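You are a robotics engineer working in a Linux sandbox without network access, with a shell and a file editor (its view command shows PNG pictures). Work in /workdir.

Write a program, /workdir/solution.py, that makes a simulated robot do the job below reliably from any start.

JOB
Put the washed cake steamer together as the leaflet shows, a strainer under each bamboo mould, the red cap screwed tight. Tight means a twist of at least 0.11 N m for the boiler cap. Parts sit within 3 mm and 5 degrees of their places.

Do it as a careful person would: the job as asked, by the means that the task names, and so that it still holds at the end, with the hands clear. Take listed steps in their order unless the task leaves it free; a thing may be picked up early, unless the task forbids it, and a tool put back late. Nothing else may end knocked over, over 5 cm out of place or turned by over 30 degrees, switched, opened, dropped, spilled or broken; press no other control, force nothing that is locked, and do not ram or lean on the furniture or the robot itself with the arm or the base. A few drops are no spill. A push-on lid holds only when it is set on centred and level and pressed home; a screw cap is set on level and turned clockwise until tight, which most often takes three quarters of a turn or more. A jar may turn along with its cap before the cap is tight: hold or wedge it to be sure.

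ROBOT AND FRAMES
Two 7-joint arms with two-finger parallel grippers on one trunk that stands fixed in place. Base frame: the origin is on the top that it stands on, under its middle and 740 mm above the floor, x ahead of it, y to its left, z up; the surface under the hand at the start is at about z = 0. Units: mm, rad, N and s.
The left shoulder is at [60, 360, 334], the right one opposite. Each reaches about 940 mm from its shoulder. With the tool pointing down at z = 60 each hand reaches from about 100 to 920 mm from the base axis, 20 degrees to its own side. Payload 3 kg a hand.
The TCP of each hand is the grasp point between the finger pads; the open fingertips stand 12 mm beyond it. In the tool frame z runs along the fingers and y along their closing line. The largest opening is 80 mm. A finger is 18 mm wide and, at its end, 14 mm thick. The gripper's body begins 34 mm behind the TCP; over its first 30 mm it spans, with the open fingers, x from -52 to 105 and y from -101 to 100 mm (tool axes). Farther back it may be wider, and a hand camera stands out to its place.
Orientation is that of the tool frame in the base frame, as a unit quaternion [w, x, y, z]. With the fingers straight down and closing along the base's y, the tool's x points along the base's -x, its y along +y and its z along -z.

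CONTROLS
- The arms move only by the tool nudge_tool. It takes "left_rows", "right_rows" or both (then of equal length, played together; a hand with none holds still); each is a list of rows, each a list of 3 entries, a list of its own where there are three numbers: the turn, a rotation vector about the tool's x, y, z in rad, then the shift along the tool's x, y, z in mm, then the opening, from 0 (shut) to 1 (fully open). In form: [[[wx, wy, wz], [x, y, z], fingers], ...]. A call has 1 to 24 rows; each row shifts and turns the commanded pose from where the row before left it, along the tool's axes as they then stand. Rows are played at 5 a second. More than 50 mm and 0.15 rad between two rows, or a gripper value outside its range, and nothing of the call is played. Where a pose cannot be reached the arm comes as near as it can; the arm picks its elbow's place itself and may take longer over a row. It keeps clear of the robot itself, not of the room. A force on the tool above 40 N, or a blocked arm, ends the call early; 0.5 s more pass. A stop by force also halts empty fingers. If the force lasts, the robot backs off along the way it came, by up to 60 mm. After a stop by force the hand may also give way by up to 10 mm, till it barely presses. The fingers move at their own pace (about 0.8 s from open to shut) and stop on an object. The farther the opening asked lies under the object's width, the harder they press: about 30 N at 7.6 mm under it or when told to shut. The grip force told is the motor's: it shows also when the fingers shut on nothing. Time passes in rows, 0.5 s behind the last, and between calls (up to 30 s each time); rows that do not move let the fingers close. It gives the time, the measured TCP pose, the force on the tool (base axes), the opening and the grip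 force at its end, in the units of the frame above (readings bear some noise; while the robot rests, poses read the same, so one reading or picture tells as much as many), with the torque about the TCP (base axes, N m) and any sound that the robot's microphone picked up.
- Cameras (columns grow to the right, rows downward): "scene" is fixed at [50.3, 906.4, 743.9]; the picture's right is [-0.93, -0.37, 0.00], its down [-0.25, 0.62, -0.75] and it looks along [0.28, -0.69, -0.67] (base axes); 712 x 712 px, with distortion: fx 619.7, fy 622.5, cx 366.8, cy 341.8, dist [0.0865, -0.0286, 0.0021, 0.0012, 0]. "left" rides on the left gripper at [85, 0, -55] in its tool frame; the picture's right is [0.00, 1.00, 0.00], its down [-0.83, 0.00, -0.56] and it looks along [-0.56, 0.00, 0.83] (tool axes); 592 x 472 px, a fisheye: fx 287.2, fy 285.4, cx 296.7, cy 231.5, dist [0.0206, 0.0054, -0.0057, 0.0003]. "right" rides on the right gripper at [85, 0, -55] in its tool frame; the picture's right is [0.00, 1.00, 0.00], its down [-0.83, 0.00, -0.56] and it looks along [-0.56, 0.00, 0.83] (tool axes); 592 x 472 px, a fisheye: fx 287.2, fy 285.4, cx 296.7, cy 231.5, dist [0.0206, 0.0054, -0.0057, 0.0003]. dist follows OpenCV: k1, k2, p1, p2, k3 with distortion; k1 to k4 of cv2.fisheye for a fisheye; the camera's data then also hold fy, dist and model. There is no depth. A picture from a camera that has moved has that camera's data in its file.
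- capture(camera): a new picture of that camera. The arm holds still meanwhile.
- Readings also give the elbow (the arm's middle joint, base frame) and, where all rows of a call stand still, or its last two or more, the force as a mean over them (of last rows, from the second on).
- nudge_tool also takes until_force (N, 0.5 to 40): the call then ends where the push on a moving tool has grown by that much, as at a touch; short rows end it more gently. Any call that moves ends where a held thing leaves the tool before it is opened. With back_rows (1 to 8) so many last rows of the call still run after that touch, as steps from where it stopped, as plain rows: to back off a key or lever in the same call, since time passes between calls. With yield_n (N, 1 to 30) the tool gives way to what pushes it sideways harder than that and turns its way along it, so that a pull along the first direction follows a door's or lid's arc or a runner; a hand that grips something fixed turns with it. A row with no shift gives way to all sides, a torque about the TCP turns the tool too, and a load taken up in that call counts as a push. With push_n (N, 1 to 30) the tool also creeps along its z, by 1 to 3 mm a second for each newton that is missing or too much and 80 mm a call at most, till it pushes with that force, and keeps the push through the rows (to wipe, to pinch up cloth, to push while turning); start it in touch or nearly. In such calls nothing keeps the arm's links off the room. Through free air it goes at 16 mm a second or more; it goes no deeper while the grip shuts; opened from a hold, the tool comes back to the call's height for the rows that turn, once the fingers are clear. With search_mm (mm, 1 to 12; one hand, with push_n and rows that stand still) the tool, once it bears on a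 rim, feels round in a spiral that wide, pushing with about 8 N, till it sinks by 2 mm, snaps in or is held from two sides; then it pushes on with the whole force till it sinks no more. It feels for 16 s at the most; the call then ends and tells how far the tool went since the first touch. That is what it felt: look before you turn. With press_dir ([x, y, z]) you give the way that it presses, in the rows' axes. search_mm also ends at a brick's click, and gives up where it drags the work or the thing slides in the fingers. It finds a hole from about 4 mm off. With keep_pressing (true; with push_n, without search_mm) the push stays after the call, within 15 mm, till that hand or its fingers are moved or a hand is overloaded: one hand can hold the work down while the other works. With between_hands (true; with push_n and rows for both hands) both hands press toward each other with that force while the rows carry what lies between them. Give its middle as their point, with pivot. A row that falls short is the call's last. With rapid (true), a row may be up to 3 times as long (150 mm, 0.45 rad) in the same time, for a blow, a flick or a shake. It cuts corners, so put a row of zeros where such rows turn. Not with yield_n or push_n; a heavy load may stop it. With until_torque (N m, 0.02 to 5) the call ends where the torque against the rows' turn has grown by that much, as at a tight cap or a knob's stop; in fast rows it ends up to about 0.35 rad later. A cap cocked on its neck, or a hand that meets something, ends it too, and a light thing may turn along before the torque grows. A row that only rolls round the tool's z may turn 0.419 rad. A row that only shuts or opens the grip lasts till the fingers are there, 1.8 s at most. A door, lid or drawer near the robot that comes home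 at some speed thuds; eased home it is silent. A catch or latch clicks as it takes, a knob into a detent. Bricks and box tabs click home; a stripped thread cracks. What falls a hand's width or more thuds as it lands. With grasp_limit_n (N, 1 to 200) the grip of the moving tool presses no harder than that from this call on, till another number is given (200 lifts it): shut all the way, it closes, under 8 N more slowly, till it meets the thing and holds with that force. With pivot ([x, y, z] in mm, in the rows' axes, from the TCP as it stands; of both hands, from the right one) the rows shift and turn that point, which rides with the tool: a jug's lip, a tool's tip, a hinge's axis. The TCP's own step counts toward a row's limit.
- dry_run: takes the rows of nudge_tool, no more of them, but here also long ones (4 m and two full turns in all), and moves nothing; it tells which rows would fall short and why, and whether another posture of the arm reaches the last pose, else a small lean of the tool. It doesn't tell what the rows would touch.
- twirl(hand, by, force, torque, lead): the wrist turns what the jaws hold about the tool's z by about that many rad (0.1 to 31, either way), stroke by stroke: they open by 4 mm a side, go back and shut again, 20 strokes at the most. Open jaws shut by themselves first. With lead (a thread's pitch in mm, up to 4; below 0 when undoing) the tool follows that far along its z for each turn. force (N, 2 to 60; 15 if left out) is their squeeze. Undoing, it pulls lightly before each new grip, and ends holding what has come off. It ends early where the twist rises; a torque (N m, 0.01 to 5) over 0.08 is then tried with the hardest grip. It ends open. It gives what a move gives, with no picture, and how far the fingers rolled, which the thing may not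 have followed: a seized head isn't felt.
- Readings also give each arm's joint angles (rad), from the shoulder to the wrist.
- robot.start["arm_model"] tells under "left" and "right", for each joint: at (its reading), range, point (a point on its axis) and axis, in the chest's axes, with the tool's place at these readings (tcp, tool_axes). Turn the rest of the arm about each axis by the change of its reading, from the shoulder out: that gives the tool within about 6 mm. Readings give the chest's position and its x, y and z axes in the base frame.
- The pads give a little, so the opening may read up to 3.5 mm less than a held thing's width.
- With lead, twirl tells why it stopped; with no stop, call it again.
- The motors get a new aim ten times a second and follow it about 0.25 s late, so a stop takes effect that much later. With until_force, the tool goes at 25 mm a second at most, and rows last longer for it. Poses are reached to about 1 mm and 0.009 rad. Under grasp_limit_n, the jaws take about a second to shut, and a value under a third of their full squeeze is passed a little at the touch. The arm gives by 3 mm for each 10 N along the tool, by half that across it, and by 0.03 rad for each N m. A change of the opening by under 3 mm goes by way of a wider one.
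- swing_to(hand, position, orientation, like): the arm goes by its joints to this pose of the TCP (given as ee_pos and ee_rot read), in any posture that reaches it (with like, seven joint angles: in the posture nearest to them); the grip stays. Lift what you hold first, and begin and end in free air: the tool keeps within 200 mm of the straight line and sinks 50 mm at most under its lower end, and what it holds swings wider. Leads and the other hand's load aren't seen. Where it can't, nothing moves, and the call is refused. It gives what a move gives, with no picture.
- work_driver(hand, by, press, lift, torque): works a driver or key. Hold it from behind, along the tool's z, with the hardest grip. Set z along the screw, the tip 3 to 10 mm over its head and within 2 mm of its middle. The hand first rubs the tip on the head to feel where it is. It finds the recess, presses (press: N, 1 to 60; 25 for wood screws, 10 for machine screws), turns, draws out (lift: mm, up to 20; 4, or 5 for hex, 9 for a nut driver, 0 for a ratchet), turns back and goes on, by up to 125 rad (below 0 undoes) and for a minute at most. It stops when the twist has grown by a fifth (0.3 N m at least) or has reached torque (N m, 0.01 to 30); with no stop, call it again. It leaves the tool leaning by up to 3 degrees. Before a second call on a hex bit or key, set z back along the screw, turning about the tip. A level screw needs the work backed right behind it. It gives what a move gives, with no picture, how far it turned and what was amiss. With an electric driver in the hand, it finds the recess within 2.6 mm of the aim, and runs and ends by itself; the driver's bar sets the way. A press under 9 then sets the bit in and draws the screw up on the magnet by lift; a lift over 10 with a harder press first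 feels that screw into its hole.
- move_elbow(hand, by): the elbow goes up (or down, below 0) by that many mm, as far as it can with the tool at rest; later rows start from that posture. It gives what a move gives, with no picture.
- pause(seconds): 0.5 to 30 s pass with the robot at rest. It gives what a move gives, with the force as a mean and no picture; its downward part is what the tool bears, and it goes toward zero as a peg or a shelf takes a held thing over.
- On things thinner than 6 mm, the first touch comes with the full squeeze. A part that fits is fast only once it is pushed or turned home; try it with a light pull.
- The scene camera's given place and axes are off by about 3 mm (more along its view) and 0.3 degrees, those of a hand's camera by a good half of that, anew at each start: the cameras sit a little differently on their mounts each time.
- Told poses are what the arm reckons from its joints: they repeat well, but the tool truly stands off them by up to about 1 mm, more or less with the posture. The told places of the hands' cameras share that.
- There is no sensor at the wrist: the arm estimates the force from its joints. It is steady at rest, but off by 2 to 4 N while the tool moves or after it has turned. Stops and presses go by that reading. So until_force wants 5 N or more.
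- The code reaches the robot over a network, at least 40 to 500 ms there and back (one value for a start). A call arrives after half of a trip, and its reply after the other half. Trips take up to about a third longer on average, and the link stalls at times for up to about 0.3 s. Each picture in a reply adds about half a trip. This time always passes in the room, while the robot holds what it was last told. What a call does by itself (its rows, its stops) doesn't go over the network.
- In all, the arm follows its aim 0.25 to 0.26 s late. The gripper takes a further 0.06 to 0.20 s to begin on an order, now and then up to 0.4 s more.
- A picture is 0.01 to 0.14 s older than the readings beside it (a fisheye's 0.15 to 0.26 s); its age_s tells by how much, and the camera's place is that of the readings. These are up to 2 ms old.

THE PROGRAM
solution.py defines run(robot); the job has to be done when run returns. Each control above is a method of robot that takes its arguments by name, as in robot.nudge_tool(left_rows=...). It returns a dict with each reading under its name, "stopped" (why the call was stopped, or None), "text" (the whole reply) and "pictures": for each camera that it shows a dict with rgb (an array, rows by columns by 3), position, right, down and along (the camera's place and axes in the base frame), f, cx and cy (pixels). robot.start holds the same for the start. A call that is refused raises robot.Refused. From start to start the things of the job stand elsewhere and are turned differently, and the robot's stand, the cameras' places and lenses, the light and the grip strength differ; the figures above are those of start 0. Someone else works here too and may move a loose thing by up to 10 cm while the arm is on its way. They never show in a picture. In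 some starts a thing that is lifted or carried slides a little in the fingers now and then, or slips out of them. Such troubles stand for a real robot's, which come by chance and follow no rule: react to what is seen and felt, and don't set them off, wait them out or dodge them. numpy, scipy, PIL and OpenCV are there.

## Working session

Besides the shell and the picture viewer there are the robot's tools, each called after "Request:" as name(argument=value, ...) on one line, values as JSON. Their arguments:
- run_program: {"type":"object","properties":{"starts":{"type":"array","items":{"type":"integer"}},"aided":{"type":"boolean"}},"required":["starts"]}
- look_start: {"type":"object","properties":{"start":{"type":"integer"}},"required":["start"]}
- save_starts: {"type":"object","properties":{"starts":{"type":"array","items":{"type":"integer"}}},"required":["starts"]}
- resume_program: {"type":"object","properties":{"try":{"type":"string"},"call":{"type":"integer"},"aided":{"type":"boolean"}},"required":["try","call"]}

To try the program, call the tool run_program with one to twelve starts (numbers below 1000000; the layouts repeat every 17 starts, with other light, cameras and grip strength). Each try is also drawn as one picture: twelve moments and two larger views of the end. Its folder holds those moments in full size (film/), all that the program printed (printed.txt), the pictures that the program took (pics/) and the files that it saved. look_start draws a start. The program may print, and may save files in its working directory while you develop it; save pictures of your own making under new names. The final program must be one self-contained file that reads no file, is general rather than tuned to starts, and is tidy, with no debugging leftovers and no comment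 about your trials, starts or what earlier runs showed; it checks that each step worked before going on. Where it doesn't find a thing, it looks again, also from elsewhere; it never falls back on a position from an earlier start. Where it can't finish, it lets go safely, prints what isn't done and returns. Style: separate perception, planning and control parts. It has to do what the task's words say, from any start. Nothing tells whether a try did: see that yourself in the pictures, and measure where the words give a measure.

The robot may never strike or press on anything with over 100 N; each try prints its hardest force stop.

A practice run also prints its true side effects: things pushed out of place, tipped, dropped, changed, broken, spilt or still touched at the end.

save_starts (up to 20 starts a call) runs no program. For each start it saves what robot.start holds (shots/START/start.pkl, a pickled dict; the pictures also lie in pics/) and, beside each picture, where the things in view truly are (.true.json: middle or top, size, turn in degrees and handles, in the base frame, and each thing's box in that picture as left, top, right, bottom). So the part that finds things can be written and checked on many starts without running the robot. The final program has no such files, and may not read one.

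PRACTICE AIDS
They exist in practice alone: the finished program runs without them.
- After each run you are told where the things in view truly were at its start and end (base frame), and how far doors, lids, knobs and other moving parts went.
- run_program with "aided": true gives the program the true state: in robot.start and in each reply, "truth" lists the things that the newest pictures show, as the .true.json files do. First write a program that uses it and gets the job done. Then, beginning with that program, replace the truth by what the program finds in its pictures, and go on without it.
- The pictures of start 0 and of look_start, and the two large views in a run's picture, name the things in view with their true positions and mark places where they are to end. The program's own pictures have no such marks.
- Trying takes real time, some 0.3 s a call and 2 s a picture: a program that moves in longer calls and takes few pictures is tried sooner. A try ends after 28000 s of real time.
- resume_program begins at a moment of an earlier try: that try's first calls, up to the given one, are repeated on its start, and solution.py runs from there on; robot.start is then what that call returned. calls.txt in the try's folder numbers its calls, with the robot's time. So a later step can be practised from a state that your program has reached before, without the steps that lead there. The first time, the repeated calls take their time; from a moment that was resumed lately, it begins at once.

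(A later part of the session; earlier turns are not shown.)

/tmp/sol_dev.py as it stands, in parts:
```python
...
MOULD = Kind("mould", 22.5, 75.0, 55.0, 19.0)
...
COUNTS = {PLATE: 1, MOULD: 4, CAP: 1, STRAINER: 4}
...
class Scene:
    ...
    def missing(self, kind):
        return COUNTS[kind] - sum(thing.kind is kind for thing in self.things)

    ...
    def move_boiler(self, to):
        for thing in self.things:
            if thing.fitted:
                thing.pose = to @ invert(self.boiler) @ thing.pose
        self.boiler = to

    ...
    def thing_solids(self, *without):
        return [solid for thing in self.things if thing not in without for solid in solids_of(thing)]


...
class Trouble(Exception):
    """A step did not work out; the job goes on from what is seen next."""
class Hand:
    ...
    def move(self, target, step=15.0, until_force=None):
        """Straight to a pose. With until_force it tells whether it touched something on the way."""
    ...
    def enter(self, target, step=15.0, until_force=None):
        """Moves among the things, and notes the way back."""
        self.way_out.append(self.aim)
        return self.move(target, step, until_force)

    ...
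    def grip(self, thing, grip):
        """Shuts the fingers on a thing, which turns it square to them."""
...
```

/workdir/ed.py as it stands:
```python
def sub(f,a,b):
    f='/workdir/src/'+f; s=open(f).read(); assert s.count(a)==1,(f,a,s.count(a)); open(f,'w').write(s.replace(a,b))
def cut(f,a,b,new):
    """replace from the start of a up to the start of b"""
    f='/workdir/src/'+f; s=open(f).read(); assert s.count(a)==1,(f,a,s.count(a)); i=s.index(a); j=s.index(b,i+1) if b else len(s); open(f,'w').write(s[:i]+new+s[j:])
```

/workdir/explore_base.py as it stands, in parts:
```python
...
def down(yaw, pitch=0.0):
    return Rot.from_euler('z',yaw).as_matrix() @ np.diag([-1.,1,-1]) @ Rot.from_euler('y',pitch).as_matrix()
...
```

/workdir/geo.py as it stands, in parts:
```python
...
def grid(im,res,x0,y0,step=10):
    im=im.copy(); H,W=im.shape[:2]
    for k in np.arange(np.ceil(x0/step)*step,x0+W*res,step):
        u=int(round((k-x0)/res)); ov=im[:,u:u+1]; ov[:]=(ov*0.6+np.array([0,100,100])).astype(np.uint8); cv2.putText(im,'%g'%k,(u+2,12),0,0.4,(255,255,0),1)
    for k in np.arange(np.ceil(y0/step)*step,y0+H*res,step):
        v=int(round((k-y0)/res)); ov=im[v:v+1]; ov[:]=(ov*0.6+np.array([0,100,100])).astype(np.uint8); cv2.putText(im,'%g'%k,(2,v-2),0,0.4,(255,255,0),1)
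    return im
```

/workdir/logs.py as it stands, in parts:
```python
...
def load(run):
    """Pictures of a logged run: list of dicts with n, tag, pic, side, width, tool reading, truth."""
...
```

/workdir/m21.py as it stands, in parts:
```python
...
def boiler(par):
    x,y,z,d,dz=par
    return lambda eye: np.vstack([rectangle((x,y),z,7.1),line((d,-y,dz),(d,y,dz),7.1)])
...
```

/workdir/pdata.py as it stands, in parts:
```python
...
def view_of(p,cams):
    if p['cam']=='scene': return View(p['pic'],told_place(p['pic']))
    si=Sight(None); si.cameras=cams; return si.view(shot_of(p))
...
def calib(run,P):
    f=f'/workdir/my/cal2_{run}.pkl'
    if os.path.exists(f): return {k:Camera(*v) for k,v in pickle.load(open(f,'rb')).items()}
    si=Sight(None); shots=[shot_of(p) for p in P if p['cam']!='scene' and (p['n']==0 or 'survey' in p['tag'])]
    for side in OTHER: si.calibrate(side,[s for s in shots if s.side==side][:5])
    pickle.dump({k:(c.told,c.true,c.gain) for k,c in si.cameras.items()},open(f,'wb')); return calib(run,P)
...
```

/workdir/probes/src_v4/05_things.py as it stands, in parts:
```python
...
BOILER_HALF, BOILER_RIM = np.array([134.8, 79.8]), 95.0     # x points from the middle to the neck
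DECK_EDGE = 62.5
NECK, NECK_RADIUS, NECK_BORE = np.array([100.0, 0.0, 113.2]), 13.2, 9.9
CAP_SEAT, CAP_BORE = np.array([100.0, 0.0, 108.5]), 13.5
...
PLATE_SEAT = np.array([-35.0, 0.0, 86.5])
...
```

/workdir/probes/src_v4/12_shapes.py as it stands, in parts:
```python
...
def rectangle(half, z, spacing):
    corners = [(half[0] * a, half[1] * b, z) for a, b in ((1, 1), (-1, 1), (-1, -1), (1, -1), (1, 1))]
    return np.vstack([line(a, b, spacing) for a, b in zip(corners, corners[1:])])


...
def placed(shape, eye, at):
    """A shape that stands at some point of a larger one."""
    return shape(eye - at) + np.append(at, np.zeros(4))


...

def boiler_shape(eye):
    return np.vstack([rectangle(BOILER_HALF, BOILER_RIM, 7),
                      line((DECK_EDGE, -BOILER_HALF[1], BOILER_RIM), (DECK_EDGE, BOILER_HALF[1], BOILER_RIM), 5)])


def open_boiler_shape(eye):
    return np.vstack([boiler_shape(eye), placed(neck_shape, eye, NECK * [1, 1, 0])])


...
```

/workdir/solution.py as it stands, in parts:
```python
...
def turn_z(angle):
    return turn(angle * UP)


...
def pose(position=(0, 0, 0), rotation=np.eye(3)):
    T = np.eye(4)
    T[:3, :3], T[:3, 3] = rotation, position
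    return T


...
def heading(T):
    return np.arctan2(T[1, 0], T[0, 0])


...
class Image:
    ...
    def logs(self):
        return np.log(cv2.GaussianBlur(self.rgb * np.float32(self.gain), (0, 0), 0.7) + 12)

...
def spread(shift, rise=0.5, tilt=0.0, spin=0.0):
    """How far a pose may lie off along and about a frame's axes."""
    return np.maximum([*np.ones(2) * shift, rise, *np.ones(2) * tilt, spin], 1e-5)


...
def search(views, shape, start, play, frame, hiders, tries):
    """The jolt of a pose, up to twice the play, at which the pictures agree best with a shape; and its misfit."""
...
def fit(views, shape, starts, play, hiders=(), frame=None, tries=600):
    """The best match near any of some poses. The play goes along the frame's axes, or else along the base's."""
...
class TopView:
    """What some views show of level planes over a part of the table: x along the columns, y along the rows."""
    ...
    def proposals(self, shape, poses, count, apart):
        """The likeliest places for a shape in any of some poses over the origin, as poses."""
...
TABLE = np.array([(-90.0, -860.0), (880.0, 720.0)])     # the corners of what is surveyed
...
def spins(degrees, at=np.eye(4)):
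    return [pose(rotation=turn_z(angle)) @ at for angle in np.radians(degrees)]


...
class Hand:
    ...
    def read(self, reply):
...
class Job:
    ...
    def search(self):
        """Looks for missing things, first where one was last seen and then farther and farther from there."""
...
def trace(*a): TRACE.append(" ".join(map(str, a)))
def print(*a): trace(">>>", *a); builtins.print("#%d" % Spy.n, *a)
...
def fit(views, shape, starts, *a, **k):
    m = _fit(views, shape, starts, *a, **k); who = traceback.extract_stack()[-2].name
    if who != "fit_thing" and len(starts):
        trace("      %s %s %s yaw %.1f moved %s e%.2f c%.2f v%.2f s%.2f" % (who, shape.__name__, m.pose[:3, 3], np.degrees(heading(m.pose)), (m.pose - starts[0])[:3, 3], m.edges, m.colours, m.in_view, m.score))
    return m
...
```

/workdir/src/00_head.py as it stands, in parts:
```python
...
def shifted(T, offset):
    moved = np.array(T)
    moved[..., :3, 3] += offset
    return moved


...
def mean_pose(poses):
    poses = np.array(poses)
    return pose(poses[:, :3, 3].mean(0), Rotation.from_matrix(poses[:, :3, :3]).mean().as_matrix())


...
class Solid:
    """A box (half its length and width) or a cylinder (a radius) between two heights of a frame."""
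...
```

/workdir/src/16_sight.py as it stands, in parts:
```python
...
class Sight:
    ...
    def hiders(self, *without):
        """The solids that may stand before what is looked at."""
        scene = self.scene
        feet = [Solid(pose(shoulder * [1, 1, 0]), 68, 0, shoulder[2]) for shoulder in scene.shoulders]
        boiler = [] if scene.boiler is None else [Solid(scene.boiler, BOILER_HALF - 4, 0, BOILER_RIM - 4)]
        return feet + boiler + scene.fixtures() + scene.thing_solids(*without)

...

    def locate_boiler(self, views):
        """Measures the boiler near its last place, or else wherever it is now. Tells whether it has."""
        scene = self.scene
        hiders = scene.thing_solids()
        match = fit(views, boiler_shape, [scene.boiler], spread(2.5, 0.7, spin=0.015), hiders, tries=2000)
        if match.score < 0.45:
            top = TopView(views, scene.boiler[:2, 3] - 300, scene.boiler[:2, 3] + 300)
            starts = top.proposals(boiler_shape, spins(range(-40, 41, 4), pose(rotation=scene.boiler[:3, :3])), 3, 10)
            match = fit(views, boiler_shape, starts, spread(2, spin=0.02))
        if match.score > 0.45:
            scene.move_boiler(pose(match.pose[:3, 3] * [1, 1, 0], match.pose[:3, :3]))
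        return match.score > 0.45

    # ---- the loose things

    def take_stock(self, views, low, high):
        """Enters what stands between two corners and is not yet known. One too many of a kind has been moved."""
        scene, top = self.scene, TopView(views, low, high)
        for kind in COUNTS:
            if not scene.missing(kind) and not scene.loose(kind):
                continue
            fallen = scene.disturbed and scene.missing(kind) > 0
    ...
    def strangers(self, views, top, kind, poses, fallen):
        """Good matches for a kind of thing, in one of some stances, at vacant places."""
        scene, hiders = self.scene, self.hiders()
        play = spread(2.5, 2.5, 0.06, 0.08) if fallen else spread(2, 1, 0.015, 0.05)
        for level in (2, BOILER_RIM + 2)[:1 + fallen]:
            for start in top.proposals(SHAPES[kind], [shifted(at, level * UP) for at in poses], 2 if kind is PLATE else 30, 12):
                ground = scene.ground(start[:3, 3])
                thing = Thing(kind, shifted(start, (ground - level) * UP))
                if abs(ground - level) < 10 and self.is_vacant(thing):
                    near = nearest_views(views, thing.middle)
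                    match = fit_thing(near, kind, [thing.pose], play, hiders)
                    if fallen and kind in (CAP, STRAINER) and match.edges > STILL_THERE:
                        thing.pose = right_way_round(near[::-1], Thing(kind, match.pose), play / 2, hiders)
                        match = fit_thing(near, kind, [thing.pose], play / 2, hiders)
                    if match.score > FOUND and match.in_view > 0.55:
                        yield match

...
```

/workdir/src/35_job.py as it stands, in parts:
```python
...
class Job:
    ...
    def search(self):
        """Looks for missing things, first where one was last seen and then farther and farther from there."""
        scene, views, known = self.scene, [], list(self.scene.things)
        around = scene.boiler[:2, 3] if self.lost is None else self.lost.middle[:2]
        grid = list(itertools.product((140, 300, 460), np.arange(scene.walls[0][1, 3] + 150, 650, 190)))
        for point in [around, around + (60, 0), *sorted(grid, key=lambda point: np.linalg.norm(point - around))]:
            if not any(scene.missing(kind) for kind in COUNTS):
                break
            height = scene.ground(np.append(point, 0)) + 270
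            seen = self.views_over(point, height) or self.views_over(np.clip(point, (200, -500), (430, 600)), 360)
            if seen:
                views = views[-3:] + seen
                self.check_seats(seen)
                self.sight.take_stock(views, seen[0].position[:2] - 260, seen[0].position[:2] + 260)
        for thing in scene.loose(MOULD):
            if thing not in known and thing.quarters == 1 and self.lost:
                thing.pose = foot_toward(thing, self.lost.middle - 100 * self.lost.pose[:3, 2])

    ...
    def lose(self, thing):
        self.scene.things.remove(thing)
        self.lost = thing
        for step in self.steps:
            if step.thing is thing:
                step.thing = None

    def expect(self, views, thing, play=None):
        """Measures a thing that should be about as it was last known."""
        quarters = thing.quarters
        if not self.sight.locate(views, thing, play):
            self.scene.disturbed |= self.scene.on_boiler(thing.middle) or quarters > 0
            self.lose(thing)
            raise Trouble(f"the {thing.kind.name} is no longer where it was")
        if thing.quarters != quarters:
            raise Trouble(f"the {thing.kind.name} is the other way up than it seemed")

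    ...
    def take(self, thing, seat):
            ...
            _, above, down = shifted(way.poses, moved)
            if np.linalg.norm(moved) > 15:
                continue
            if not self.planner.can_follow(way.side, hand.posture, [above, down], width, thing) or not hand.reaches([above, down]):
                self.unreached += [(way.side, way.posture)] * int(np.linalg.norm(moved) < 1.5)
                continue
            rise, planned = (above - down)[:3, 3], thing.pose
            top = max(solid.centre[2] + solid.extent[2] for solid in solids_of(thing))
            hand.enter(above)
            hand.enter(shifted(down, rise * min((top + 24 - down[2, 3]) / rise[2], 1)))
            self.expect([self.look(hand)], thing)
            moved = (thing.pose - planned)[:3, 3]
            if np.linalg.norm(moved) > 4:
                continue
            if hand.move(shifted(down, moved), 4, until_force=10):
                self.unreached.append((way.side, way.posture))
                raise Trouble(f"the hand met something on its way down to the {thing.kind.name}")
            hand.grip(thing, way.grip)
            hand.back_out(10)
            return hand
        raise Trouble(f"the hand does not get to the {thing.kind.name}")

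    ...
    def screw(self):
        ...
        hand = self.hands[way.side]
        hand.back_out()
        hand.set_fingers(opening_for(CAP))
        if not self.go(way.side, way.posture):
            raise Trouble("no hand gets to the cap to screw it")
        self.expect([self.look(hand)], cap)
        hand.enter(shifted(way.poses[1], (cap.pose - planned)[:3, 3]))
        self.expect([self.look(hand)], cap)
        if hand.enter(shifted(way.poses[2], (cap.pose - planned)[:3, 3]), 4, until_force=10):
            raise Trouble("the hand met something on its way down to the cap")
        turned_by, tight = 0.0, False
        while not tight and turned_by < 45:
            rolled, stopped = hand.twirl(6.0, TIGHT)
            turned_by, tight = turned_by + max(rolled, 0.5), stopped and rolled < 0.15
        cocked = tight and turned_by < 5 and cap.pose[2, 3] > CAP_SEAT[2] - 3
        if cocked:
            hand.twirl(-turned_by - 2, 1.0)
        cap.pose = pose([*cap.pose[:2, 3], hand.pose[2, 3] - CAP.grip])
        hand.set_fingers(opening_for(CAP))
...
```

View /workdir/my/a.png

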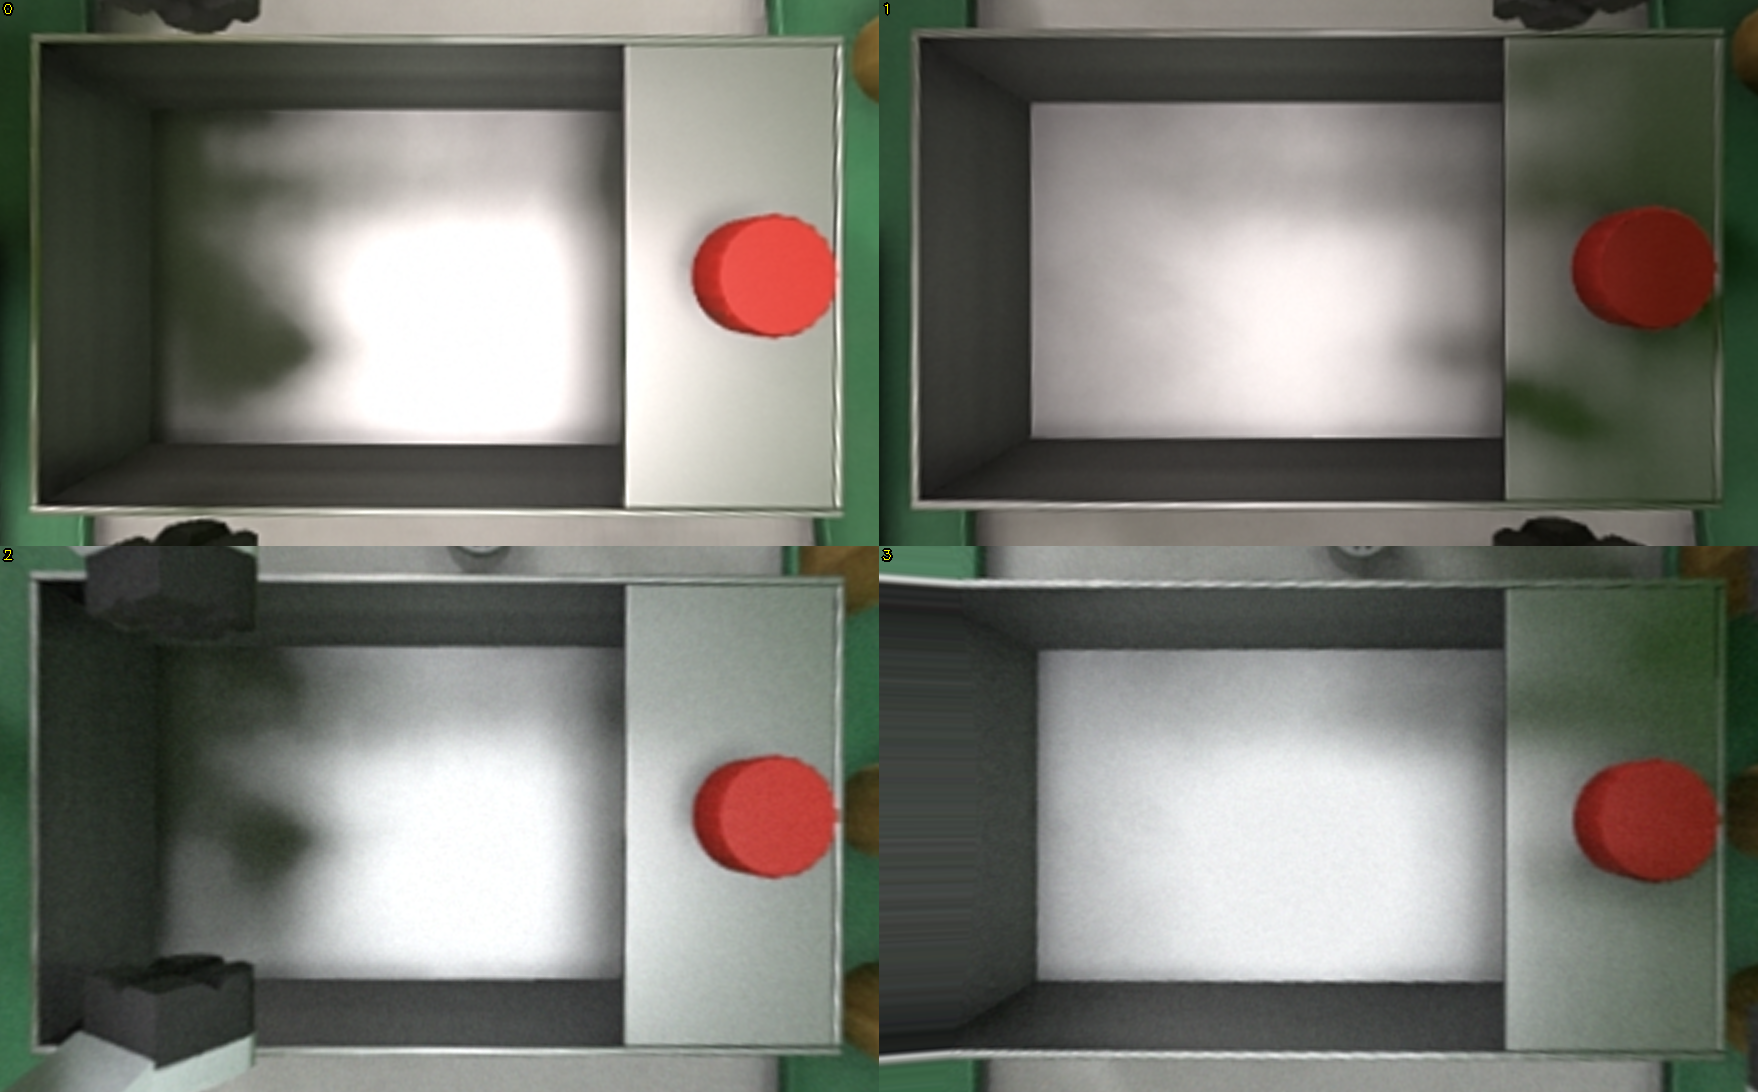

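```bash
cd /workdir && python3 - <<'E'
from ed import *
sub('05_things.py','''DECK_EDGE = 62.5
''','''OPENING_HALF = np.array([96.8, 76.7])                       # it lies round the plate's seat
''')
cut('12_shapes.py','''def boiler_shape(eye):''','''def open_boiler_shape''','''def boiler_shape(eye):
    opening = placed(lambda eye: rectangle(OPENING_HALF, BOILER_RIM, 5), eye, PLATE_SEAT * [1, 1, 0])
    return np.vstack([rectangle(BOILER_HALF - 0.5, BOILER_RIM, 10), opening])


''')
E
grep -n DECK_EDGE src/* *.py dev/* | grep -v solution.py; cat > q8.py <<'E'
from pdata import *
import re
for run in sys.argv[1:]:
    st,P=logs.load(run); cams=calib(run,P)
    tr=open(f'runs/{run}/trace.txt').read()
    m=re.search(r'locate_boiler boiler_shape \[\s*(\S+)\s+(\S+)',tr)
    if not m: continue
    B=pose([float(m[1]),float(m[2]),0],turn_z(-np.pi/2))
    ns=[int(x) for x in re.findall(r'#(\d+) t0 measure_boiler',tr)][:-2]
    print(run); vs=[]
    for p in P:
        if p['n'] in ns[:2]:
            v=view_of(p,cams); vs.append(v)
            for play in (spread(3,3,spin=0.015),spread(2.5,0.7,spin=0.015)):
                m=fit([v],boiler_shape,[B],play,tries=2000)
                print('   ',p['n'],p['cam'],m.pose[:3,3],'yaw %.2f s %.2f'%(np.degrees(heading(m.pose)),m.score),end='')
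            print()
    m=fit(vs,boiler_shape,[B],play,tries=2000); print('    both',m.pose[:3,3],'yaw %.2f s %.2f'%(np.degrees(heading(m.pose)),m.score))
    views=[view_of(p,cams) for p in P if p['cam']!='scene' and (p['n']==0 or 'survey' in p['tag'])][:7]
    top=TopView(views,*TABLE); pr=top.proposals(boiler_shape, spins(range(0, 360, 4)), 3, 10)
    m=fit(views, open_boiler_shape, pr, spread(2, spin=0.02)); print('    survey',m.pose[:3,3],'yaw %.2f s %.2f'%(np.degrees(heading(m.pose)),m.score),pr[0][:2,3],np.degrees(heading(pr[0])))
E
export OMP_NUM_THREADS=1 OPENBLAS_NUM_THREADS=1; time python3 q8.py 017_start{78,80,79,81,83} 015_start6{2,4} 014_start53
```

```text
017_start78
    59 right [335.16  24.51  -0.14] yaw -89.94 s 0.94    59 right [335.16  24.5   -0.13] yaw -89.94 s 0.94
    62 right [333.15  25.4   -0.39] yaw -89.84 s 0.94    62 right [333.16  25.4   -0.36] yaw -89.84 s 0.94
    both [333.69  24.91  -0.2 ] yaw -90.23 s 0.92
    survey [335.34  25.14  -0.54] yaw -90.02 s 0.78 [338.  26.] -87.99999999999999
017_start80
    68 right [ 334.28 -174.27   -0.3 ] yaw -90.39 s 0.88    68 right [ 334.28 -174.27   -0.28] yaw -90.39 s 0.88
    71 right [ 335.18 -176.01   -0.75] yaw -89.98 s 0.91    71 right [ 335.18 -175.98   -0.66] yaw -89.98 s 0.91
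    both [ 334.6  -174.48   -0.51] yaw -90.40 s 0.87
    survey [ 334.09 -174.11   -0.48] yaw -89.85 s 0.84 [ 334. -174.] -87.99999999999999
017_start79
    67 right [ 335.9  -174.13    0.2 ] yaw -90.46 s 0.92    67 right [ 335.9  -174.13    0.18] yaw -90.46 s 0.92
    both [ 335.9  -174.13    0.18] yaw -90.46 s 0.92
    survey [ 336.44 -173.89   -0.27] yaw -90.14 s 0.81 [ 336. -174.] -91.99999999999999
017_start81
    89 right [ 334.26 -176.38   -0.19] yaw -90.62 s 0.89    89 right [ 334.23 -176.35   -0.15] yaw -90.73 s 0.89
    both [ 334.23 -176.35   -0.15] yaw -90.73 s 0.89
    survey [ 335.08 -175.11   -1.25] yaw -90.01 s 0.84 [ 336. -174.] -91.99999999999999
017_start83
    58 right [333.17  24.36   0.22] yaw -90.76 s 0.92    58 right [333.17  24.36   0.2 ] yaw -90.76 s 0.92
    61 right [332.81  22.91  -0.62] yaw -90.60 s 0.91    61 right [332.83  22.9   -0.56] yaw -90.59 s 0.91
    both [332.97  24.52   0.19] yaw -90.71 s 0.90
    survey [335.02  25.16  -0.33] yaw -90.08 s 0.88 [334.  24.] -91.99999999999999
015_start62
    77 right [ 335.21 -175.31    0.21] yaw -90.00 s 0.91    77 right [ 335.21 -175.31    0.19] yaw -89.99 s 0.91
    both [ 335.21 -175.31    0.19] yaw -89.99 s 0.91
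    survey [ 335.29 -174.1    -0.67] yaw -90.06 s 0.87 [ 336. -174.] -91.99999999999999
015_start64
    68 right [ 333.47 -174.72    0.08] yaw -90.41 s 0.93    68 right [ 333.46 -174.72    0.07] yaw -90.42 s 0.93
    both [ 333.46 -174.72    0.07] yaw -90.42 s 0.93
    survey [ 334.74 -175.49   -0.78] yaw -89.72 s 0.83 [ 336. -176.] -87.99999999999999
014_start53
    86 right [334.07 -75.46  -0.13] yaw -90.68 s 0.91    86 right [334.07 -75.45  -0.12] yaw -90.68 s 0.91
    88 right [334.5  -74.57  -0.21] yaw -90.64 s 0.90    88 right [334.5  -74.56  -0.19] yaw -90.64 s 0.90
    both [334.3  -74.98  -0.07] yaw -90.63 s 0.90
    survey [335.2  -74.72  -0.81] yaw -90.07 s 0.88 [334. -76.] -91.99999999999999
real	2m26.419s
user	2m13.852s
sys	0m0.688s
```

```bash
cd /workdir && grep -H "strangers" runs/01[457]_*/trace.txt | awk '{s=0;v=0; for(i=1;i<=NF;i++){if($i~/^s0\./)s=substr($i,2); if($i~/^v[01]\./)v=substr($i,2)}; if(s>0.5 && v<0.56) print}' | sed 's/runs.//; s/.trace.txt: *strangers//' | cut -c1-170 | grep -v "014_start5[124]"
```

```text
014_start53 nozzle plate [293.4 255.7   3.4] lean 0.2 moved [ 0.1 -1.  -0.6] e0.59 c0.95 v0.43 s0.73 err [-115.6    6.6   -0.6] (true tilt 0)
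015_start62 cap [ 455.4 -663.8    3.9] lean 0.1 moved [-0.6  0.2 -0.1] e0.74 c0.74 v0.10 s0.52 err [102.4 -19.8  -0.1] (true tilt 0)
015_start62 nozzle plate [410.7  23.2   3.4] lean 0.2 moved [ 0.1 -0.1 -0.6] e0.61 c0.95 v0.45 s0.75 err [  -1.3 -116.9   -0.6] (true tilt 0)
017_start78 strainer [ 479.8 -455.8    4.3] lean 0.1 moved [ 1.8 -1.8  0.3] e0.60 c0.60 v0.54 s0.60 
017_start78 nozzle plate [300.  311.    3.3] lean 0.2 moved [-0.1  1.9 -0.7] e0.60 c0.95 v0.41 s0.74 
017_start79 strainer [254.  -24.5   0.4] lean 0.1 moved [-2.1  1.9  0.4] e0.59 c0.59 v0.34 s0.55 
017_start79 nozzle plate [410.8  23.2   3.4] lean 0.1 moved [ 1.4 -0.  -0.6] e0.62 c0.95 v0.41 s0.75 
017_start79 strainer [450.9 -48.3   0.3] lean 0.1 moved [ 2.1 -1.1  0.3] e0.71 c0.71 v0.15 s0.53 
017_start79 strainer [243.3 -45.7  -0.1] lean 0.1 moved [ 0.5 -0.4 -0.1] e0.80 c0.80 v0.08 s0.54 
017_start80 cap [ 413.6 -331.6   -0.1] lean 0.0 moved [-0.4  0.4 -0.1] e0.53 c0.53 v0.34 s0.50 
017_start80 strainer [248.3 -16.    0.4] lean 0.1 moved [-1.7  2.   0.4] e0.56 c0.56 v0.38 s0.55 
017_start80 strainer [416.6 -16.3   0.2] lean 0.1 moved [0.5 1.7 0.2] e0.61 c0.61 v0.44 s0.61 
017_start80 strainer [ 415.9 -333.     0.4] lean 0.1 moved [-0.1 -3.1  0.4] e0.54 c0.54 v0.36 s0.52 
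017_start82 mould [ 472.9 -324.3    4.3] lean 0.4 moved [-3.5 -0.7  0.3] e0.74 c0.39 v0.52 s0.60 
017_start82 mould [ 472.5 -324.8    4.1] lean 0.2 moved [-2.  -1.   0.1] e0.74 c0.42 v0.52 s0.61 
017_start82 mould [ 472.3 -324.5    4.2] lean 0.2 moved [-1.8 -0.1  0.2] e0.75 c0.40 v0.52 s0.61 
017_start82 mould [ 472.4 -324.3    4.1] lean 0.2 moved [-2.5 -0.5  0.1] e0.70 c0.41 v0.52 s0.58 
```

```bash
cd /workdir && python3 - <<'E'
from ed import *
sub('16_sight.py','''match.in_view > 0.55:
                        yield match''','''match.in_view > (0.35 if kind is MOULD else 0.55):
                        yield match''')
cut('16_sight.py','''    def locate_boiler(self, views):''','''    # ---- the loose things''','''    def locate_boiler(self, views):
        """Measures the boiler near its last place, or else wherever it is now. Tells whether it has."""
        scene, play = self.scene, spread(2.5, 0.7, spin=0.015)
        hiders = scene.thing_solids()
        match = fit(views, boiler_shape, [scene.boiler], play, hiders, tries=2000)
        if match.score < 0.55:
            top = TopView(views, scene.boiler[:2, 3] - 300, scene.boiler[:2, 3] + 300)
            starts = top.proposals(boiler_shape, spins(range(-40, 41, 4), pose(rotation=scene.boiler[:3, :3])), 3, 10)
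            match = fit(views, boiler_shape, [match.pose, *starts], spread(2, spin=0.02), hiders)
        if match.score > 0.45:
            singles = [fit([view], boiler_shape, [match.pose], play / 2, hiders) for view in views]
            at = mean_pose([each.pose for each in singles if each.score > match.score - 0.1] or [match.pose])
            scene.move_boiler(pose(at[:3, 3] * [1, 1, 0], at[:3, :3]))
        return match.score > 0.45

''')
sub('35_job.py','''        for point in [around, around + (60, 0), *sorted(grid, key=lambda point: np.linalg.norm(point - around))]:
            if not any(scene.missing(kind) for kind in COUNTS):
                break
''','''        grid.sort(key=lambda point: np.linalg.norm(point - around))
        for number, point in enumerate([around, around + (60, 0), *grid]):
            if not any(scene.missing(kind) for kind in COUNTS):
                break
            scene.disturbed |= self.lost is not None and number > 1
''')
sub('35_job.py','''    def expect(self, views, thing, play=None):''','''    def feel_way(self, hand, target, step=15.0):
        """Moves among the things. A touch shows that the loose ones nearby are not where they were thought to be."""
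        if hand.enter(target, step, until_force=10):
            distance = {thing: np.linalg.norm((thing.middle - hand.pose[:3, 3])[:2]) for thing in self.scene.things}
            for thing in sorted(distance, key=distance.get, reverse=True):
                if distance[thing] < 230 and not thing.fitted and thing is not hand.load:
                    self.lose(thing)
            self.unreached.append((hand.side, hand.posture))
            raise Trouble(f"the {hand.side} hand has met something in its way")

    def expect(self, views, thing, play=None):''')
sub('35_job.py','''            hand.enter(above)
            hand.enter(shifted(down, rise * min((top + 24 - down[2, 3]) / rise[2], 1)))
''','''            self.feel_way(hand, above)
            self.feel_way(hand, shifted(down, rise * min((top + 24 - down[2, 3]) / rise[2], 1)))
''')
sub('35_job.py','''            if hand.move(shifted(down, moved), 4, until_force=10):
                self.unreached.append((way.side, way.posture))
                raise Trouble(f"the hand met something on its way down to the {thing.kind.name}")
            hand.grip(thing, way.grip)
''','''            self.feel_way(hand, shifted(down, moved), 4)
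            hand.way_out.pop()
            hand.grip(thing, way.grip)
''')
E
sed -n 195,250p src/35_job.py
```

```text
    # ---- picking and placing

    def seat(self, step):
        """Where a step's thing belongs, by what is known."""
        if step.nozzle is None:
            return self.scene.boiler @ pose(CAP_SEAT if step.kind is CAP else PLATE_SEAT)
        return pose(carry(self.plate.thing.pose, [*step.nozzle[:2], NOZZLE_FOOT])[0])

    def take(self, thing, seat):
        """Grips a thing so that it can be set on that seat, and lifts it. Gives the hand; None if there is no grip."""
        for _ in range(7):
            way, planned = self.planner.pick(thing, seat, self.postures, self.unreached), thing.pose
            if way is None:
                return None
            hand, width = self.hands[way.side], opening_for(thing.kind, way.grip.grasp)
            hand.back_out()
            hand.set_fingers(width)
            if not self.go(way.side, way.posture):
                self.unreached.append((way.side, way.posture))
                continue
            views = [self.look(hand)]
            self.expect(views, thing)
            self.sight.take_stock(views, thing.middle[:2] - 150, thing.middle[:2] + 150)
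            moved = (thing.pose - planned)[:3, 3]
            _, above, down = shifted(way.poses, moved)
            if np.linalg.norm(moved) > 15:
                continue
            if not self.planner.can_follow(way.side, hand.posture, [above, down], width, thing) or not hand.reaches([above, down]):
                self.unreached += [(way.side, way.posture)] * int(np.linalg.norm(moved) < 1.5)
                continue
            rise, planned = (above - down)[:3, 3], thing.pose
            top = max(solid.centre[2] + solid.extent[2] for solid in solids_of(thing))
            self.feel_way(hand, above)
            self.feel_way(hand, shifted(down, rise * min((top + 24 - down[2, 3]) / rise[2], 1)))
            self.expect([self.look(hand)], thing)
            moved = (thing.pose - planned)[:3, 3]
            if np.linalg.norm(moved) > 4:
                continue
            self.feel_way(hand, shifted(down, moved), 4)
            hand.way_out.pop()
            hand.grip(thing, way.grip)
            hand.back_out(10)
            return hand
        raise Trouble(f"the hand does not get to the {thing.kind.name}")

    def bring(self, hand, seats):
        """Carries the load to where its way down to one of some seats begins.

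        Gives that seat, the load's pose on it and the height of the way down.
        """
        self.look(hand)
        for seat in seats:
            for way in self.planner.place(hand.side, hand.load, hand.grasp, seat, hand.posture, hand.stance)[:12:3]:
                on_seat = invert(seat) @ way.poses[2] @ invert(hand.grasp)
                if self.go(hand.side, way.posture):
```

```bash
cd /workdir && python3 - <<'E'
from ed import *
sub('35_job.py','''        if hand.enter(shifted(way.poses[2], (cap.pose - planned)[:3, 3]), 4, until_force=10):
            raise Trouble("the hand met something on its way down to the cap")
''','''        self.feel_way(hand, shifted(way.poses[2], (cap.pose - planned)[:3, 3]), 4)
''')
sub('16_sight.py','''        feet = [Solid(pose(shoulder * [1, 1, 0]), 68, 0, shoulder[2]) for shoulder in scene.shoulders]
''','''        feet = [Solid(pose(shoulder * [1, 1, 0]), radius, 0, height)
                for shoulder in scene.shoulders for radius, height in ((68, shoulder[2]), (95, 14))]
''')
E
export OMP_NUM_THREADS=1 OPENBLAS_NUM_THREADS=1; time python3 fake.py 0 3 14 2>&1 | tail; python3 build.py log; cp -r src probes/src_v5
```

```text
The steamer is put together.
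3 done [1, 1, 1, 1, 1, 1, 1, 1, 1, 1] calls 199 pics 92 20s
The steamer is put together.
14 done [1, 1, 1, 1, 1, 1, 1, 1, 1, 1] calls 207 pics 92 22s
real	0m42.818s
user	0m40.228s
sys	0m1.007s
```

Request:
run_program(starts=[82,84,85,86,87,88,89,90])

```text
start 82: the program ran to its end; ended at 676 s after 331 calls; force stops 0; side effects: none; picture: runs/018_start82/film.png
truly, at the start (base frame, mm): nozzle plate middle [414.0, 369.0, 26.0], turned -74.0 degrees; steam strainer middle [226.0, 442.0, 14.0], turned -34.0 degrees; bamboo mould middle [497.0, -194.0, 42.0], turned -92.0 degrees; bamboo mould middle [236.0, -370.0, 42.0], turned -111.0 degrees; steam strainer middle [214.0, 384.0, 14.0], turned 127.0 degrees; bamboo mould middle [406.0, -275.0, 42.0], turned -16.0 degrees; steam strainer middle [195.0, 242.0, 14.0], turned -55.0 degrees; bamboo mould middle [496.0, -408.0, 42.0], turned -31.0 degrees; boiler cap middle [421.0, -407.0, 13.0], turned -6.0 degrees; mould tray middle [347.0, -291.0, 7.0], turned -91.0 degrees; steamer leaflet middle [659.0, 42.0, 133.0], turned -86.0 degrees; steamer boiler middle [335.0, 25.0, 57.0], turned -90.0 degrees
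truly, at the end (base frame, mm): nozzle plate middle [334.0, 61.0, 109.0], turned 89.0 degrees; steam strainer middle [377.0, 119.0, 110.0], turned -72.0 degrees; bamboo mould middle [376.0, 119.0, 138.0], turned -48.0 degrees; steam strainer middle [293.0, 120.0, 110.0], turned 166.0 degrees; bamboo mould middle [374.0, 4.0, 138.0], turned 159.0 degrees; steam strainer middle [291.0, 3.0, 110.0], turned 164.0 degrees; bamboo mould middle [291.0, 3.0, 138.0], turned -45.0 degrees; steam strainer middle [375.0, 3.0, 110.0], turned -107.0 degrees; bamboo mould middle [293.0, 120.0, 138.0], turned 75.0 degrees; boiler cap middle [333.0, -75.0, 111.0], turned 165.0 degrees
#80 Trouble: the nozzle plate has left the fingers
#331 The steamer is put together.
cpu 194 s

start 84: the program ran to its end; ended at 766 s after 362 calls; force stops 0; side effects: none; picture: runs/018_start84/film.png
truly, at the start (base frame, mm): nozzle plate middle [420.0, 145.0, 26.0], turned -90.0 degrees; steam strainer middle [386.0, 282.0, 14.0], turned -133.0 degrees; bamboo mould middle [189.0, -555.0, 42.0], turned 124.0 degrees; steam strainer middle [176.0, -233.0, 10.0], turned 27.0 degrees; bamboo mould middle [463.0, -467.0, 42.0], turned 105.0 degrees; steam strainer middle [121.0, 245.0, 10.0], turned 148.0 degrees; bamboo mould middle [480.0, -292.0, 38.0], turned -73.0 degrees; steam strainer middle [171.0, -143.0, 10.0], turned -15.0 degrees; bamboo mould middle [375.0, -572.0, 42.0], turned 26.0 degrees; boiler cap middle [136.0, -489.0, 9.0], turned 91.0 degrees; steamer leaflet middle [675.0, -201.0, 133.0], turned -89.0 degrees; mould tray middle [356.0, -516.0, 7.0], turned -102.0 degrees; steamer boiler middle [335.0, -175.0, 57.0], turned -90.0 degrees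; nozzle tray middle [355.0, 145.0, 7.0], turned -90.0 degrees
truly, at the end (base frame, mm): nozzle plate middle [337.0, -140.0, 109.0], turned -91.0 degrees; steam strainer middle [378.0, -199.0, 110.0], turned -134.0 degrees; bamboo mould middle [298.0, -81.0, 138.0], turned -115.0 degrees; steam strainer middle [293.0, -198.0, 110.0], turned 42.0 degrees; bamboo mould middle [293.0, -197.0, 138.0], turned 158.0 degrees; steam strainer middle [297.0, -81.0, 110.0], turned -92.0 degrees; bamboo mould middle [379.0, -200.0, 138.0], turned -13.0 degrees; steam strainer middle [381.0, -84.0, 110.0], turned 7.0 degrees; bamboo mould middle [381.0, -84.0, 138.0], turned 14.0 degrees; boiler cap middle [334.0, -275.0, 111.0], turned 132.0 degrees
#49 Trouble: the cap is no longer where it was
#362 The steamer is put together.
cpu 207 s

start 85: the program ran to its end; ended at 689 s after 304 calls; force stops 0; side effects: none; picture: runs/018_start85/film.png
truly, at the start (base frame, mm): nozzle plate middle [415.0, 401.0, 27.0], turned -165.0 degrees; steam strainer middle [54.0, 96.0, 10.0], turned 54.0 degrees; bamboo mould middle [486.0, -223.0, 42.0], turned -77.0 degrees; steam strainer middle [195.0, 354.0, 14.0], turned 100.0 degrees; bamboo mould middle [348.0, -402.0, 42.0], turned 15.0 degrees; bamboo mould middle [273.0, -397.0, 42.0], turned -90.0 degrees; steam strainer middle [363.0, 208.0, 14.0], turned 1.0 degrees; bamboo mould middle [246.0, -196.0, 42.0], turned -17.0 degrees; boiler cap middle [178.0, -85.0, 9.0], turned -12.0 degrees; steamer leaflet middle [653.0, 35.0, 133.0], turned -94.0 degrees; mould tray middle [355.0, -295.0, 7.0], turned -90.0 degrees; steamer boiler middle [335.0, 25.0, 57.0], turned -90.0 degrees
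truly, at the end (base frame, mm): nozzle plate middle [333.0, 60.0, 109.0], turned 89.0 degrees; steam strainer middle [374.0, 0.0, 110.0], turned 32.0 degrees; bamboo mould middle [292.0, 119.0, 138.0], turned 28.0 degrees; steam strainer middle [290.0, 2.0, 110.0], turned 131.0 degrees; bamboo mould middle [375.0, 117.0, 138.0], turned -158.0 degrees; steam strainer middle [376.0, 117.0, 110.0], turned 50.0 degrees; bamboo mould middle [290.0, 2.0, 138.0], turned 180.0 degrees; steam strainer middle [292.0, 119.0, 110.0], turned -30.0 degrees; bamboo mould middle [374.0, 0.0, 138.0], turned 87.0 degrees; boiler cap middle [332.0, -75.0, 111.0], turned 11.0 degrees
truly, parts that move: hall door lever turns from 0 (shut) to 40 (open) degrees: -0 at the start, -0 to -0 on the way, -0 at the end
#304 The steamer is put together.
cpu 173 s

start 86: the program ran to its end; ended at 698 s after 317 calls; force stops 0; side effects: none; picture: runs/018_start86/film.png
truly, at the start (base frame, mm): nozzle plate middle [406.0, 365.0, 26.0], turned -72.0 degrees; steam strainer middle [205.0, 404.0, 14.0], turned 12.0 degrees; bamboo mould middle [242.0, -303.0, 42.0], turned 94.0 degrees; steam strainer middle [166.0, 125.0, 10.0], turned -118.0 degrees; bamboo mould middle [390.0, -435.0, 42.0], turned -59.0 degrees; steam strainer middle [139.0, 21.0, 10.0], turned -145.0 degrees; bamboo mould middle [489.0, 73.0, 38.0], turned 61.0 degrees; steam strainer middle [491.0, 137.0, 10.0], turned -175.0 degrees; bamboo mould middle [305.0, -414.0, 42.0], turned -7.0 degrees; boiler cap middle [485.0, -55.0, 9.0], turned -59.0 degrees; steamer leaflet middle [670.0, 46.0, 133.0], turned -87.0 degrees; mould tray middle [348.0, -306.0, 7.0], turned -89.0 degrees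; steamer boiler middle [335.0, 25.0, 57.0], turned -90.0 degrees
truly, at the end (base frame, mm): nozzle plate middle [334.0, 61.0, 109.0], turned 89.0 degrees; steam strainer middle [377.0, 118.0, 110.0], turned 49.0 degrees; bamboo mould middle [373.0, 2.0, 138.0], turned 87.0 degrees; steam strainer middle [291.0, 3.0, 110.0], turned -103.0 degrees; bamboo mould middle [378.0, 119.0, 138.0], turned -127.0 degrees; steam strainer middle [374.0, 2.0, 110.0], turned 153.0 degrees; bamboo mould middle [295.0, 120.0, 138.0], turned 39.0 degrees; steam strainer middle [294.0, 120.0, 110.0], turned -138.0 degrees; bamboo mould middle [292.0, 3.0, 138.0], turned -164.0 degrees; boiler cap middle [331.0, -75.0, 111.0], turned -52.0 degrees
#317 The steamer is put together.
cpu 209 s

start 87: the program ran to its end; ended at 666 s after 319 calls; force stops 0; side effects: none; picture: runs/018_start87/film.png
truly, at the start (base frame, mm): nozzle plate middle [409.0, 249.0, 26.0], turned 177.0 degrees; steam strainer middle [228.0, 209.0, 14.0], turned 93.0 degrees; bamboo mould middle [447.0, -533.0, 42.0], turned -18.0 degrees; steam strainer middle [113.0, 232.0, 10.0], turned -72.0 degrees; bamboo mould middle [385.0, -438.0, 42.0], turned -86.0 degrees; steam strainer middle [149.0, -24.0, 10.0], turned 64.0 degrees; bamboo mould middle [144.0, -100.0, 38.0], turned -13.0 degrees; steam strainer middle [154.0, 35.0, 10.0], turned 48.0 degrees; bamboo mould middle [238.0, -417.0, 42.0], turned -134.0 degrees; boiler cap middle [201.0, -175.0, 9.0], turned -175.0 degrees; steamer leaflet middle [670.0, -87.0, 133.0], turned -91.0 degrees; mould tray middle [339.0, -406.0, 7.0], turned -87.0 degrees; steamer boiler middle [335.0, -75.0, 57.0], turned -90.0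 degrees
truly, at the end (base frame, mm): nozzle plate middle [333.0, -40.0, 109.0], turned -90.0 degrees; steam strainer middle [291.0, 18.0, 110.0], turned 63.0 degrees; bamboo mould middle [291.0, 18.0, 138.0], turned 177.0 degrees; steam strainer middle [374.0, -99.0, 110.0], turned -26.0 degrees; bamboo mould middle [375.0, 17.0, 138.0], turned -94.0 degrees; steam strainer middle [291.0, -97.0, 110.0], turned 131.0 degrees; bamboo mould middle [374.0, -99.0, 138.0], turned 70.0 degrees; steam strainer middle [375.0, 17.0, 110.0], turned 11.0 degrees; bamboo mould middle [291.0, -97.0, 138.0], turned 151.0 degrees; boiler cap middle [334.0, -175.0, 111.0], turned -157.0 degrees
truly, parts that move: hall door lever turns from 0 (shut) to 40 (open) degrees: -0 at the start, -0 to -0 on the way, -0 at the end
#319 The steamer is put together.
cpu 176 s

start 88: the program ran to its end; ended at 450 s after 169 calls; force stops 0; side effects: none; picture: runs/018_start88/film.png
truly, at the start (base frame, mm): nozzle plate middle [348.0, 392.0, 26.0], turned 173.0 degrees; steam strainer middle [180.0, 117.0, 10.0], turned -149.0 degrees; bamboo mould middle [346.0, -200.0, 42.0], turned 138.0 degrees; steam strainer middle [268.0, 285.0, 14.0], turned -92.0 degrees; bamboo mould middle [493.0, -387.0, 42.0], turned 100.0 degrees; steam strainer middle [450.0, 228.0, 14.0], turned 77.0 degrees; bamboo mould middle [169.0, -43.0, 38.0], turned 74.0 degrees; steam strainer middle [280.0, 560.0, 10.0], turned 38.0 degrees; bamboo mould middle [303.0, -345.0, 42.0], turned 111.0 degrees; boiler cap middle [407.0, -422.0, 13.0], turned -96.0 degrees; steamer leaflet middle [645.0, 72.0, 133.0], turned -89.0 degrees; mould tray middle [355.0, -295.0,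 7.0], turned -90.0 degrees; steamer boiler middle [335.0, 25.0, 57.0], turned -90.0 degrees
truly, at the end (base frame, mm): nozzle plate middle [336.0, 61.0, 109.0], turned 90.0 degrees; steam strainer middle [378.0, 119.0, 110.0], turned -149.0 degrees; bamboo mould middle [346.0, -200.0, 42.0], turned 138.0 degrees; steam strainer middle [294.0, 3.0, 110.0], turned -123.0 degrees; bamboo mould middle [493.0, -387.0, 42.0], turned 100.0 degrees; steam strainer middle [450.0, 228.0, 14.0], turned 77.0 degrees; bamboo mould middle [169.0, -43.0, 38.0], turned 74.0 degrees; steam strainer middle [378.0, 3.0, 110.0], turned -45.0 degrees; bamboo mould middle [303.0, -345.0, 42.0], turned 111.0 degrees; boiler cap middle [335.0, -75.0, 111.0], turned 2.0 degrees
#168 Trouble: no way to grip the strainer
#168 Trouble: no way to grip the strainer
#168 Trouble: no way to grip the strainer
#168 Trouble: no way to grip the strainer
#168 Trouble: no way to grip the strainer
#168 Trouble: no way to grip the strainer
#168 Trouble: no way to grip the strainer
#169 Not done: strainer not fitted, mould not fitted, mould not fitted, mould not fitted, mould not fitted
cpu 154 s

start 89: the program ran to its end; ended at 1049 s after 429 calls; force stops 0; side effects: none; picture: runs/018_start89/film.png
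truly, at the start (base frame, mm): nozzle plate middle [376.0, 348.0, 26.0], turned -171.0 degrees; steam strainer middle [300.0, 206.0, 14.0], turned -138.0 degrees; bamboo mould middle [282.0, -437.0, 42.0], turned -7.0 degrees; steam strainer middle [216.0, 349.0, 14.0], turned -34.0 degrees; bamboo mould middle [395.0, -383.0, 42.0], turned -115.0 degrees; steam strainer middle [175.0, 413.0, 14.0], turned -78.0 degrees; bamboo mould middle [379.0, -177.0, 42.0], turned 155.0 degrees; steam strainer middle [189.0, -57.0, 10.0], turned 23.0 degrees; bamboo mould middle [199.0, -234.0, 42.0], turned 174.0 degrees; boiler cap middle [327.0, -268.0, 13.0], turned 167.0 degrees; mould tray middle [326.0, -307.0, 7.0], turned -93.0 degrees; steamer leaflet middle [638.0, 30.0, 133.0], turned -89.0 degrees; steamer boiler middle [335.0, 25.0, 57.0], turned -90.0 degrees
truly, at the end (base frame, mm): nozzle plate middle [334.0, 59.0, 109.0], turned -91.0 degrees; steam strainer middle [375.0, 0.0, 110.0], turned 132.0 degrees; bamboo mould middle [378.0, 117.0, 138.0], turned -112.0 degrees; steam strainer middle [290.0, 2.0, 110.0], turned 33.0 degrees; bamboo mould middle [375.0, 1.0, 138.0], turned 5.0 degrees; steam strainer middle [293.0, 117.0, 110.0], turned -63.0 degrees; bamboo mould middle [290.0, 3.0, 138.0], turned -175.0 degrees; bamboo mould middle [13.0, 235.0, 22.0], turned -72.0 degrees; boiler cap middle [331.0, -76.0, 111.0], turned 136.0 degrees
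truly, parts that move: hall door turns from 0 (shut) to 100 (open) degrees: 0 at the start, 0 to 0 on the way, 0 at the end; hall door lever turns from 0 (shut) to 40 (open) degrees: -0 at the start, -0 to -0 on the way, -0 at the end
#284 Trouble: the mould has left the fingers
#327 Trouble: the hand does not get to the mould
#337 Trouble: the hand does not get to the mould
#351 Trouble: no way to grip the mould
#374 Trouble: no way to grip the mould
#388 Trouble: no way to grip the mould
#423 Trouble: the hand does not get to the mould
#428 Not done: mould not fitted
cpu 386 s

start 90: the program ran to its end; ended at 778 s after 327 calls; force stops 0; side effects: none; picture: runs/018_start90/film.png
truly, at the start (base frame, mm): nozzle plate middle [411.0, 352.0, 26.0], turned -90.0 degrees; steam strainer middle [189.0, 464.0, 14.0], turned 6.0 degrees; bamboo mould middle [475.0, 4.0, 38.0], turned -35.0 degrees; steam strainer middle [202.0, 368.0, 14.0], turned 178.0 degrees; bamboo mould middle [467.0, -412.0, 42.0], turned -16.0 degrees; steam strainer middle [212.0, 262.0, 14.0], turned 58.0 degrees; bamboo mould middle [324.0, -228.0, 42.0], turned -155.0 degrees; steam strainer middle [154.0, 6.0, 10.0], turned -143.0 degrees; bamboo mould middle [204.0, -257.0, 42.0], turned 97.0 degrees; boiler cap middle [309.0, -319.0, 13.0], turned -112.0 degrees; steamer leaflet middle [670.0, 45.0, 133.0], turned -91.0 degrees; steamer boiler middle [335.0, 25.0, 57.0], turned -90.0 degrees; mould tray middle [323.0, -319.0, 7.0], turned -94.0 degrees
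truly, at the end (base frame, mm): nozzle plate middle [334.0, 60.0, 109.0], turned -91.0 degrees; bamboo mould middle [375.0, 2.0, 138.0], turned -43.0 degrees; steam strainer middle [292.0, 4.0, 110.0], turned -130.0 degrees; bamboo mould middle [292.0, 4.0, 138.0], turned 36.0 degrees; steam strainer middle [375.0, 3.0, 110.0], turned 34.0 degrees; bamboo mould middle [376.0, 116.0, 138.0], turned -140.0 degrees; bamboo mould middle [293.0, 118.0, 138.0], turned 61.0 degrees; boiler cap middle [331.0, -75.0, 111.0], turned -23.0 degrees
#327 The steamer is put together.
cpu 222 s
```

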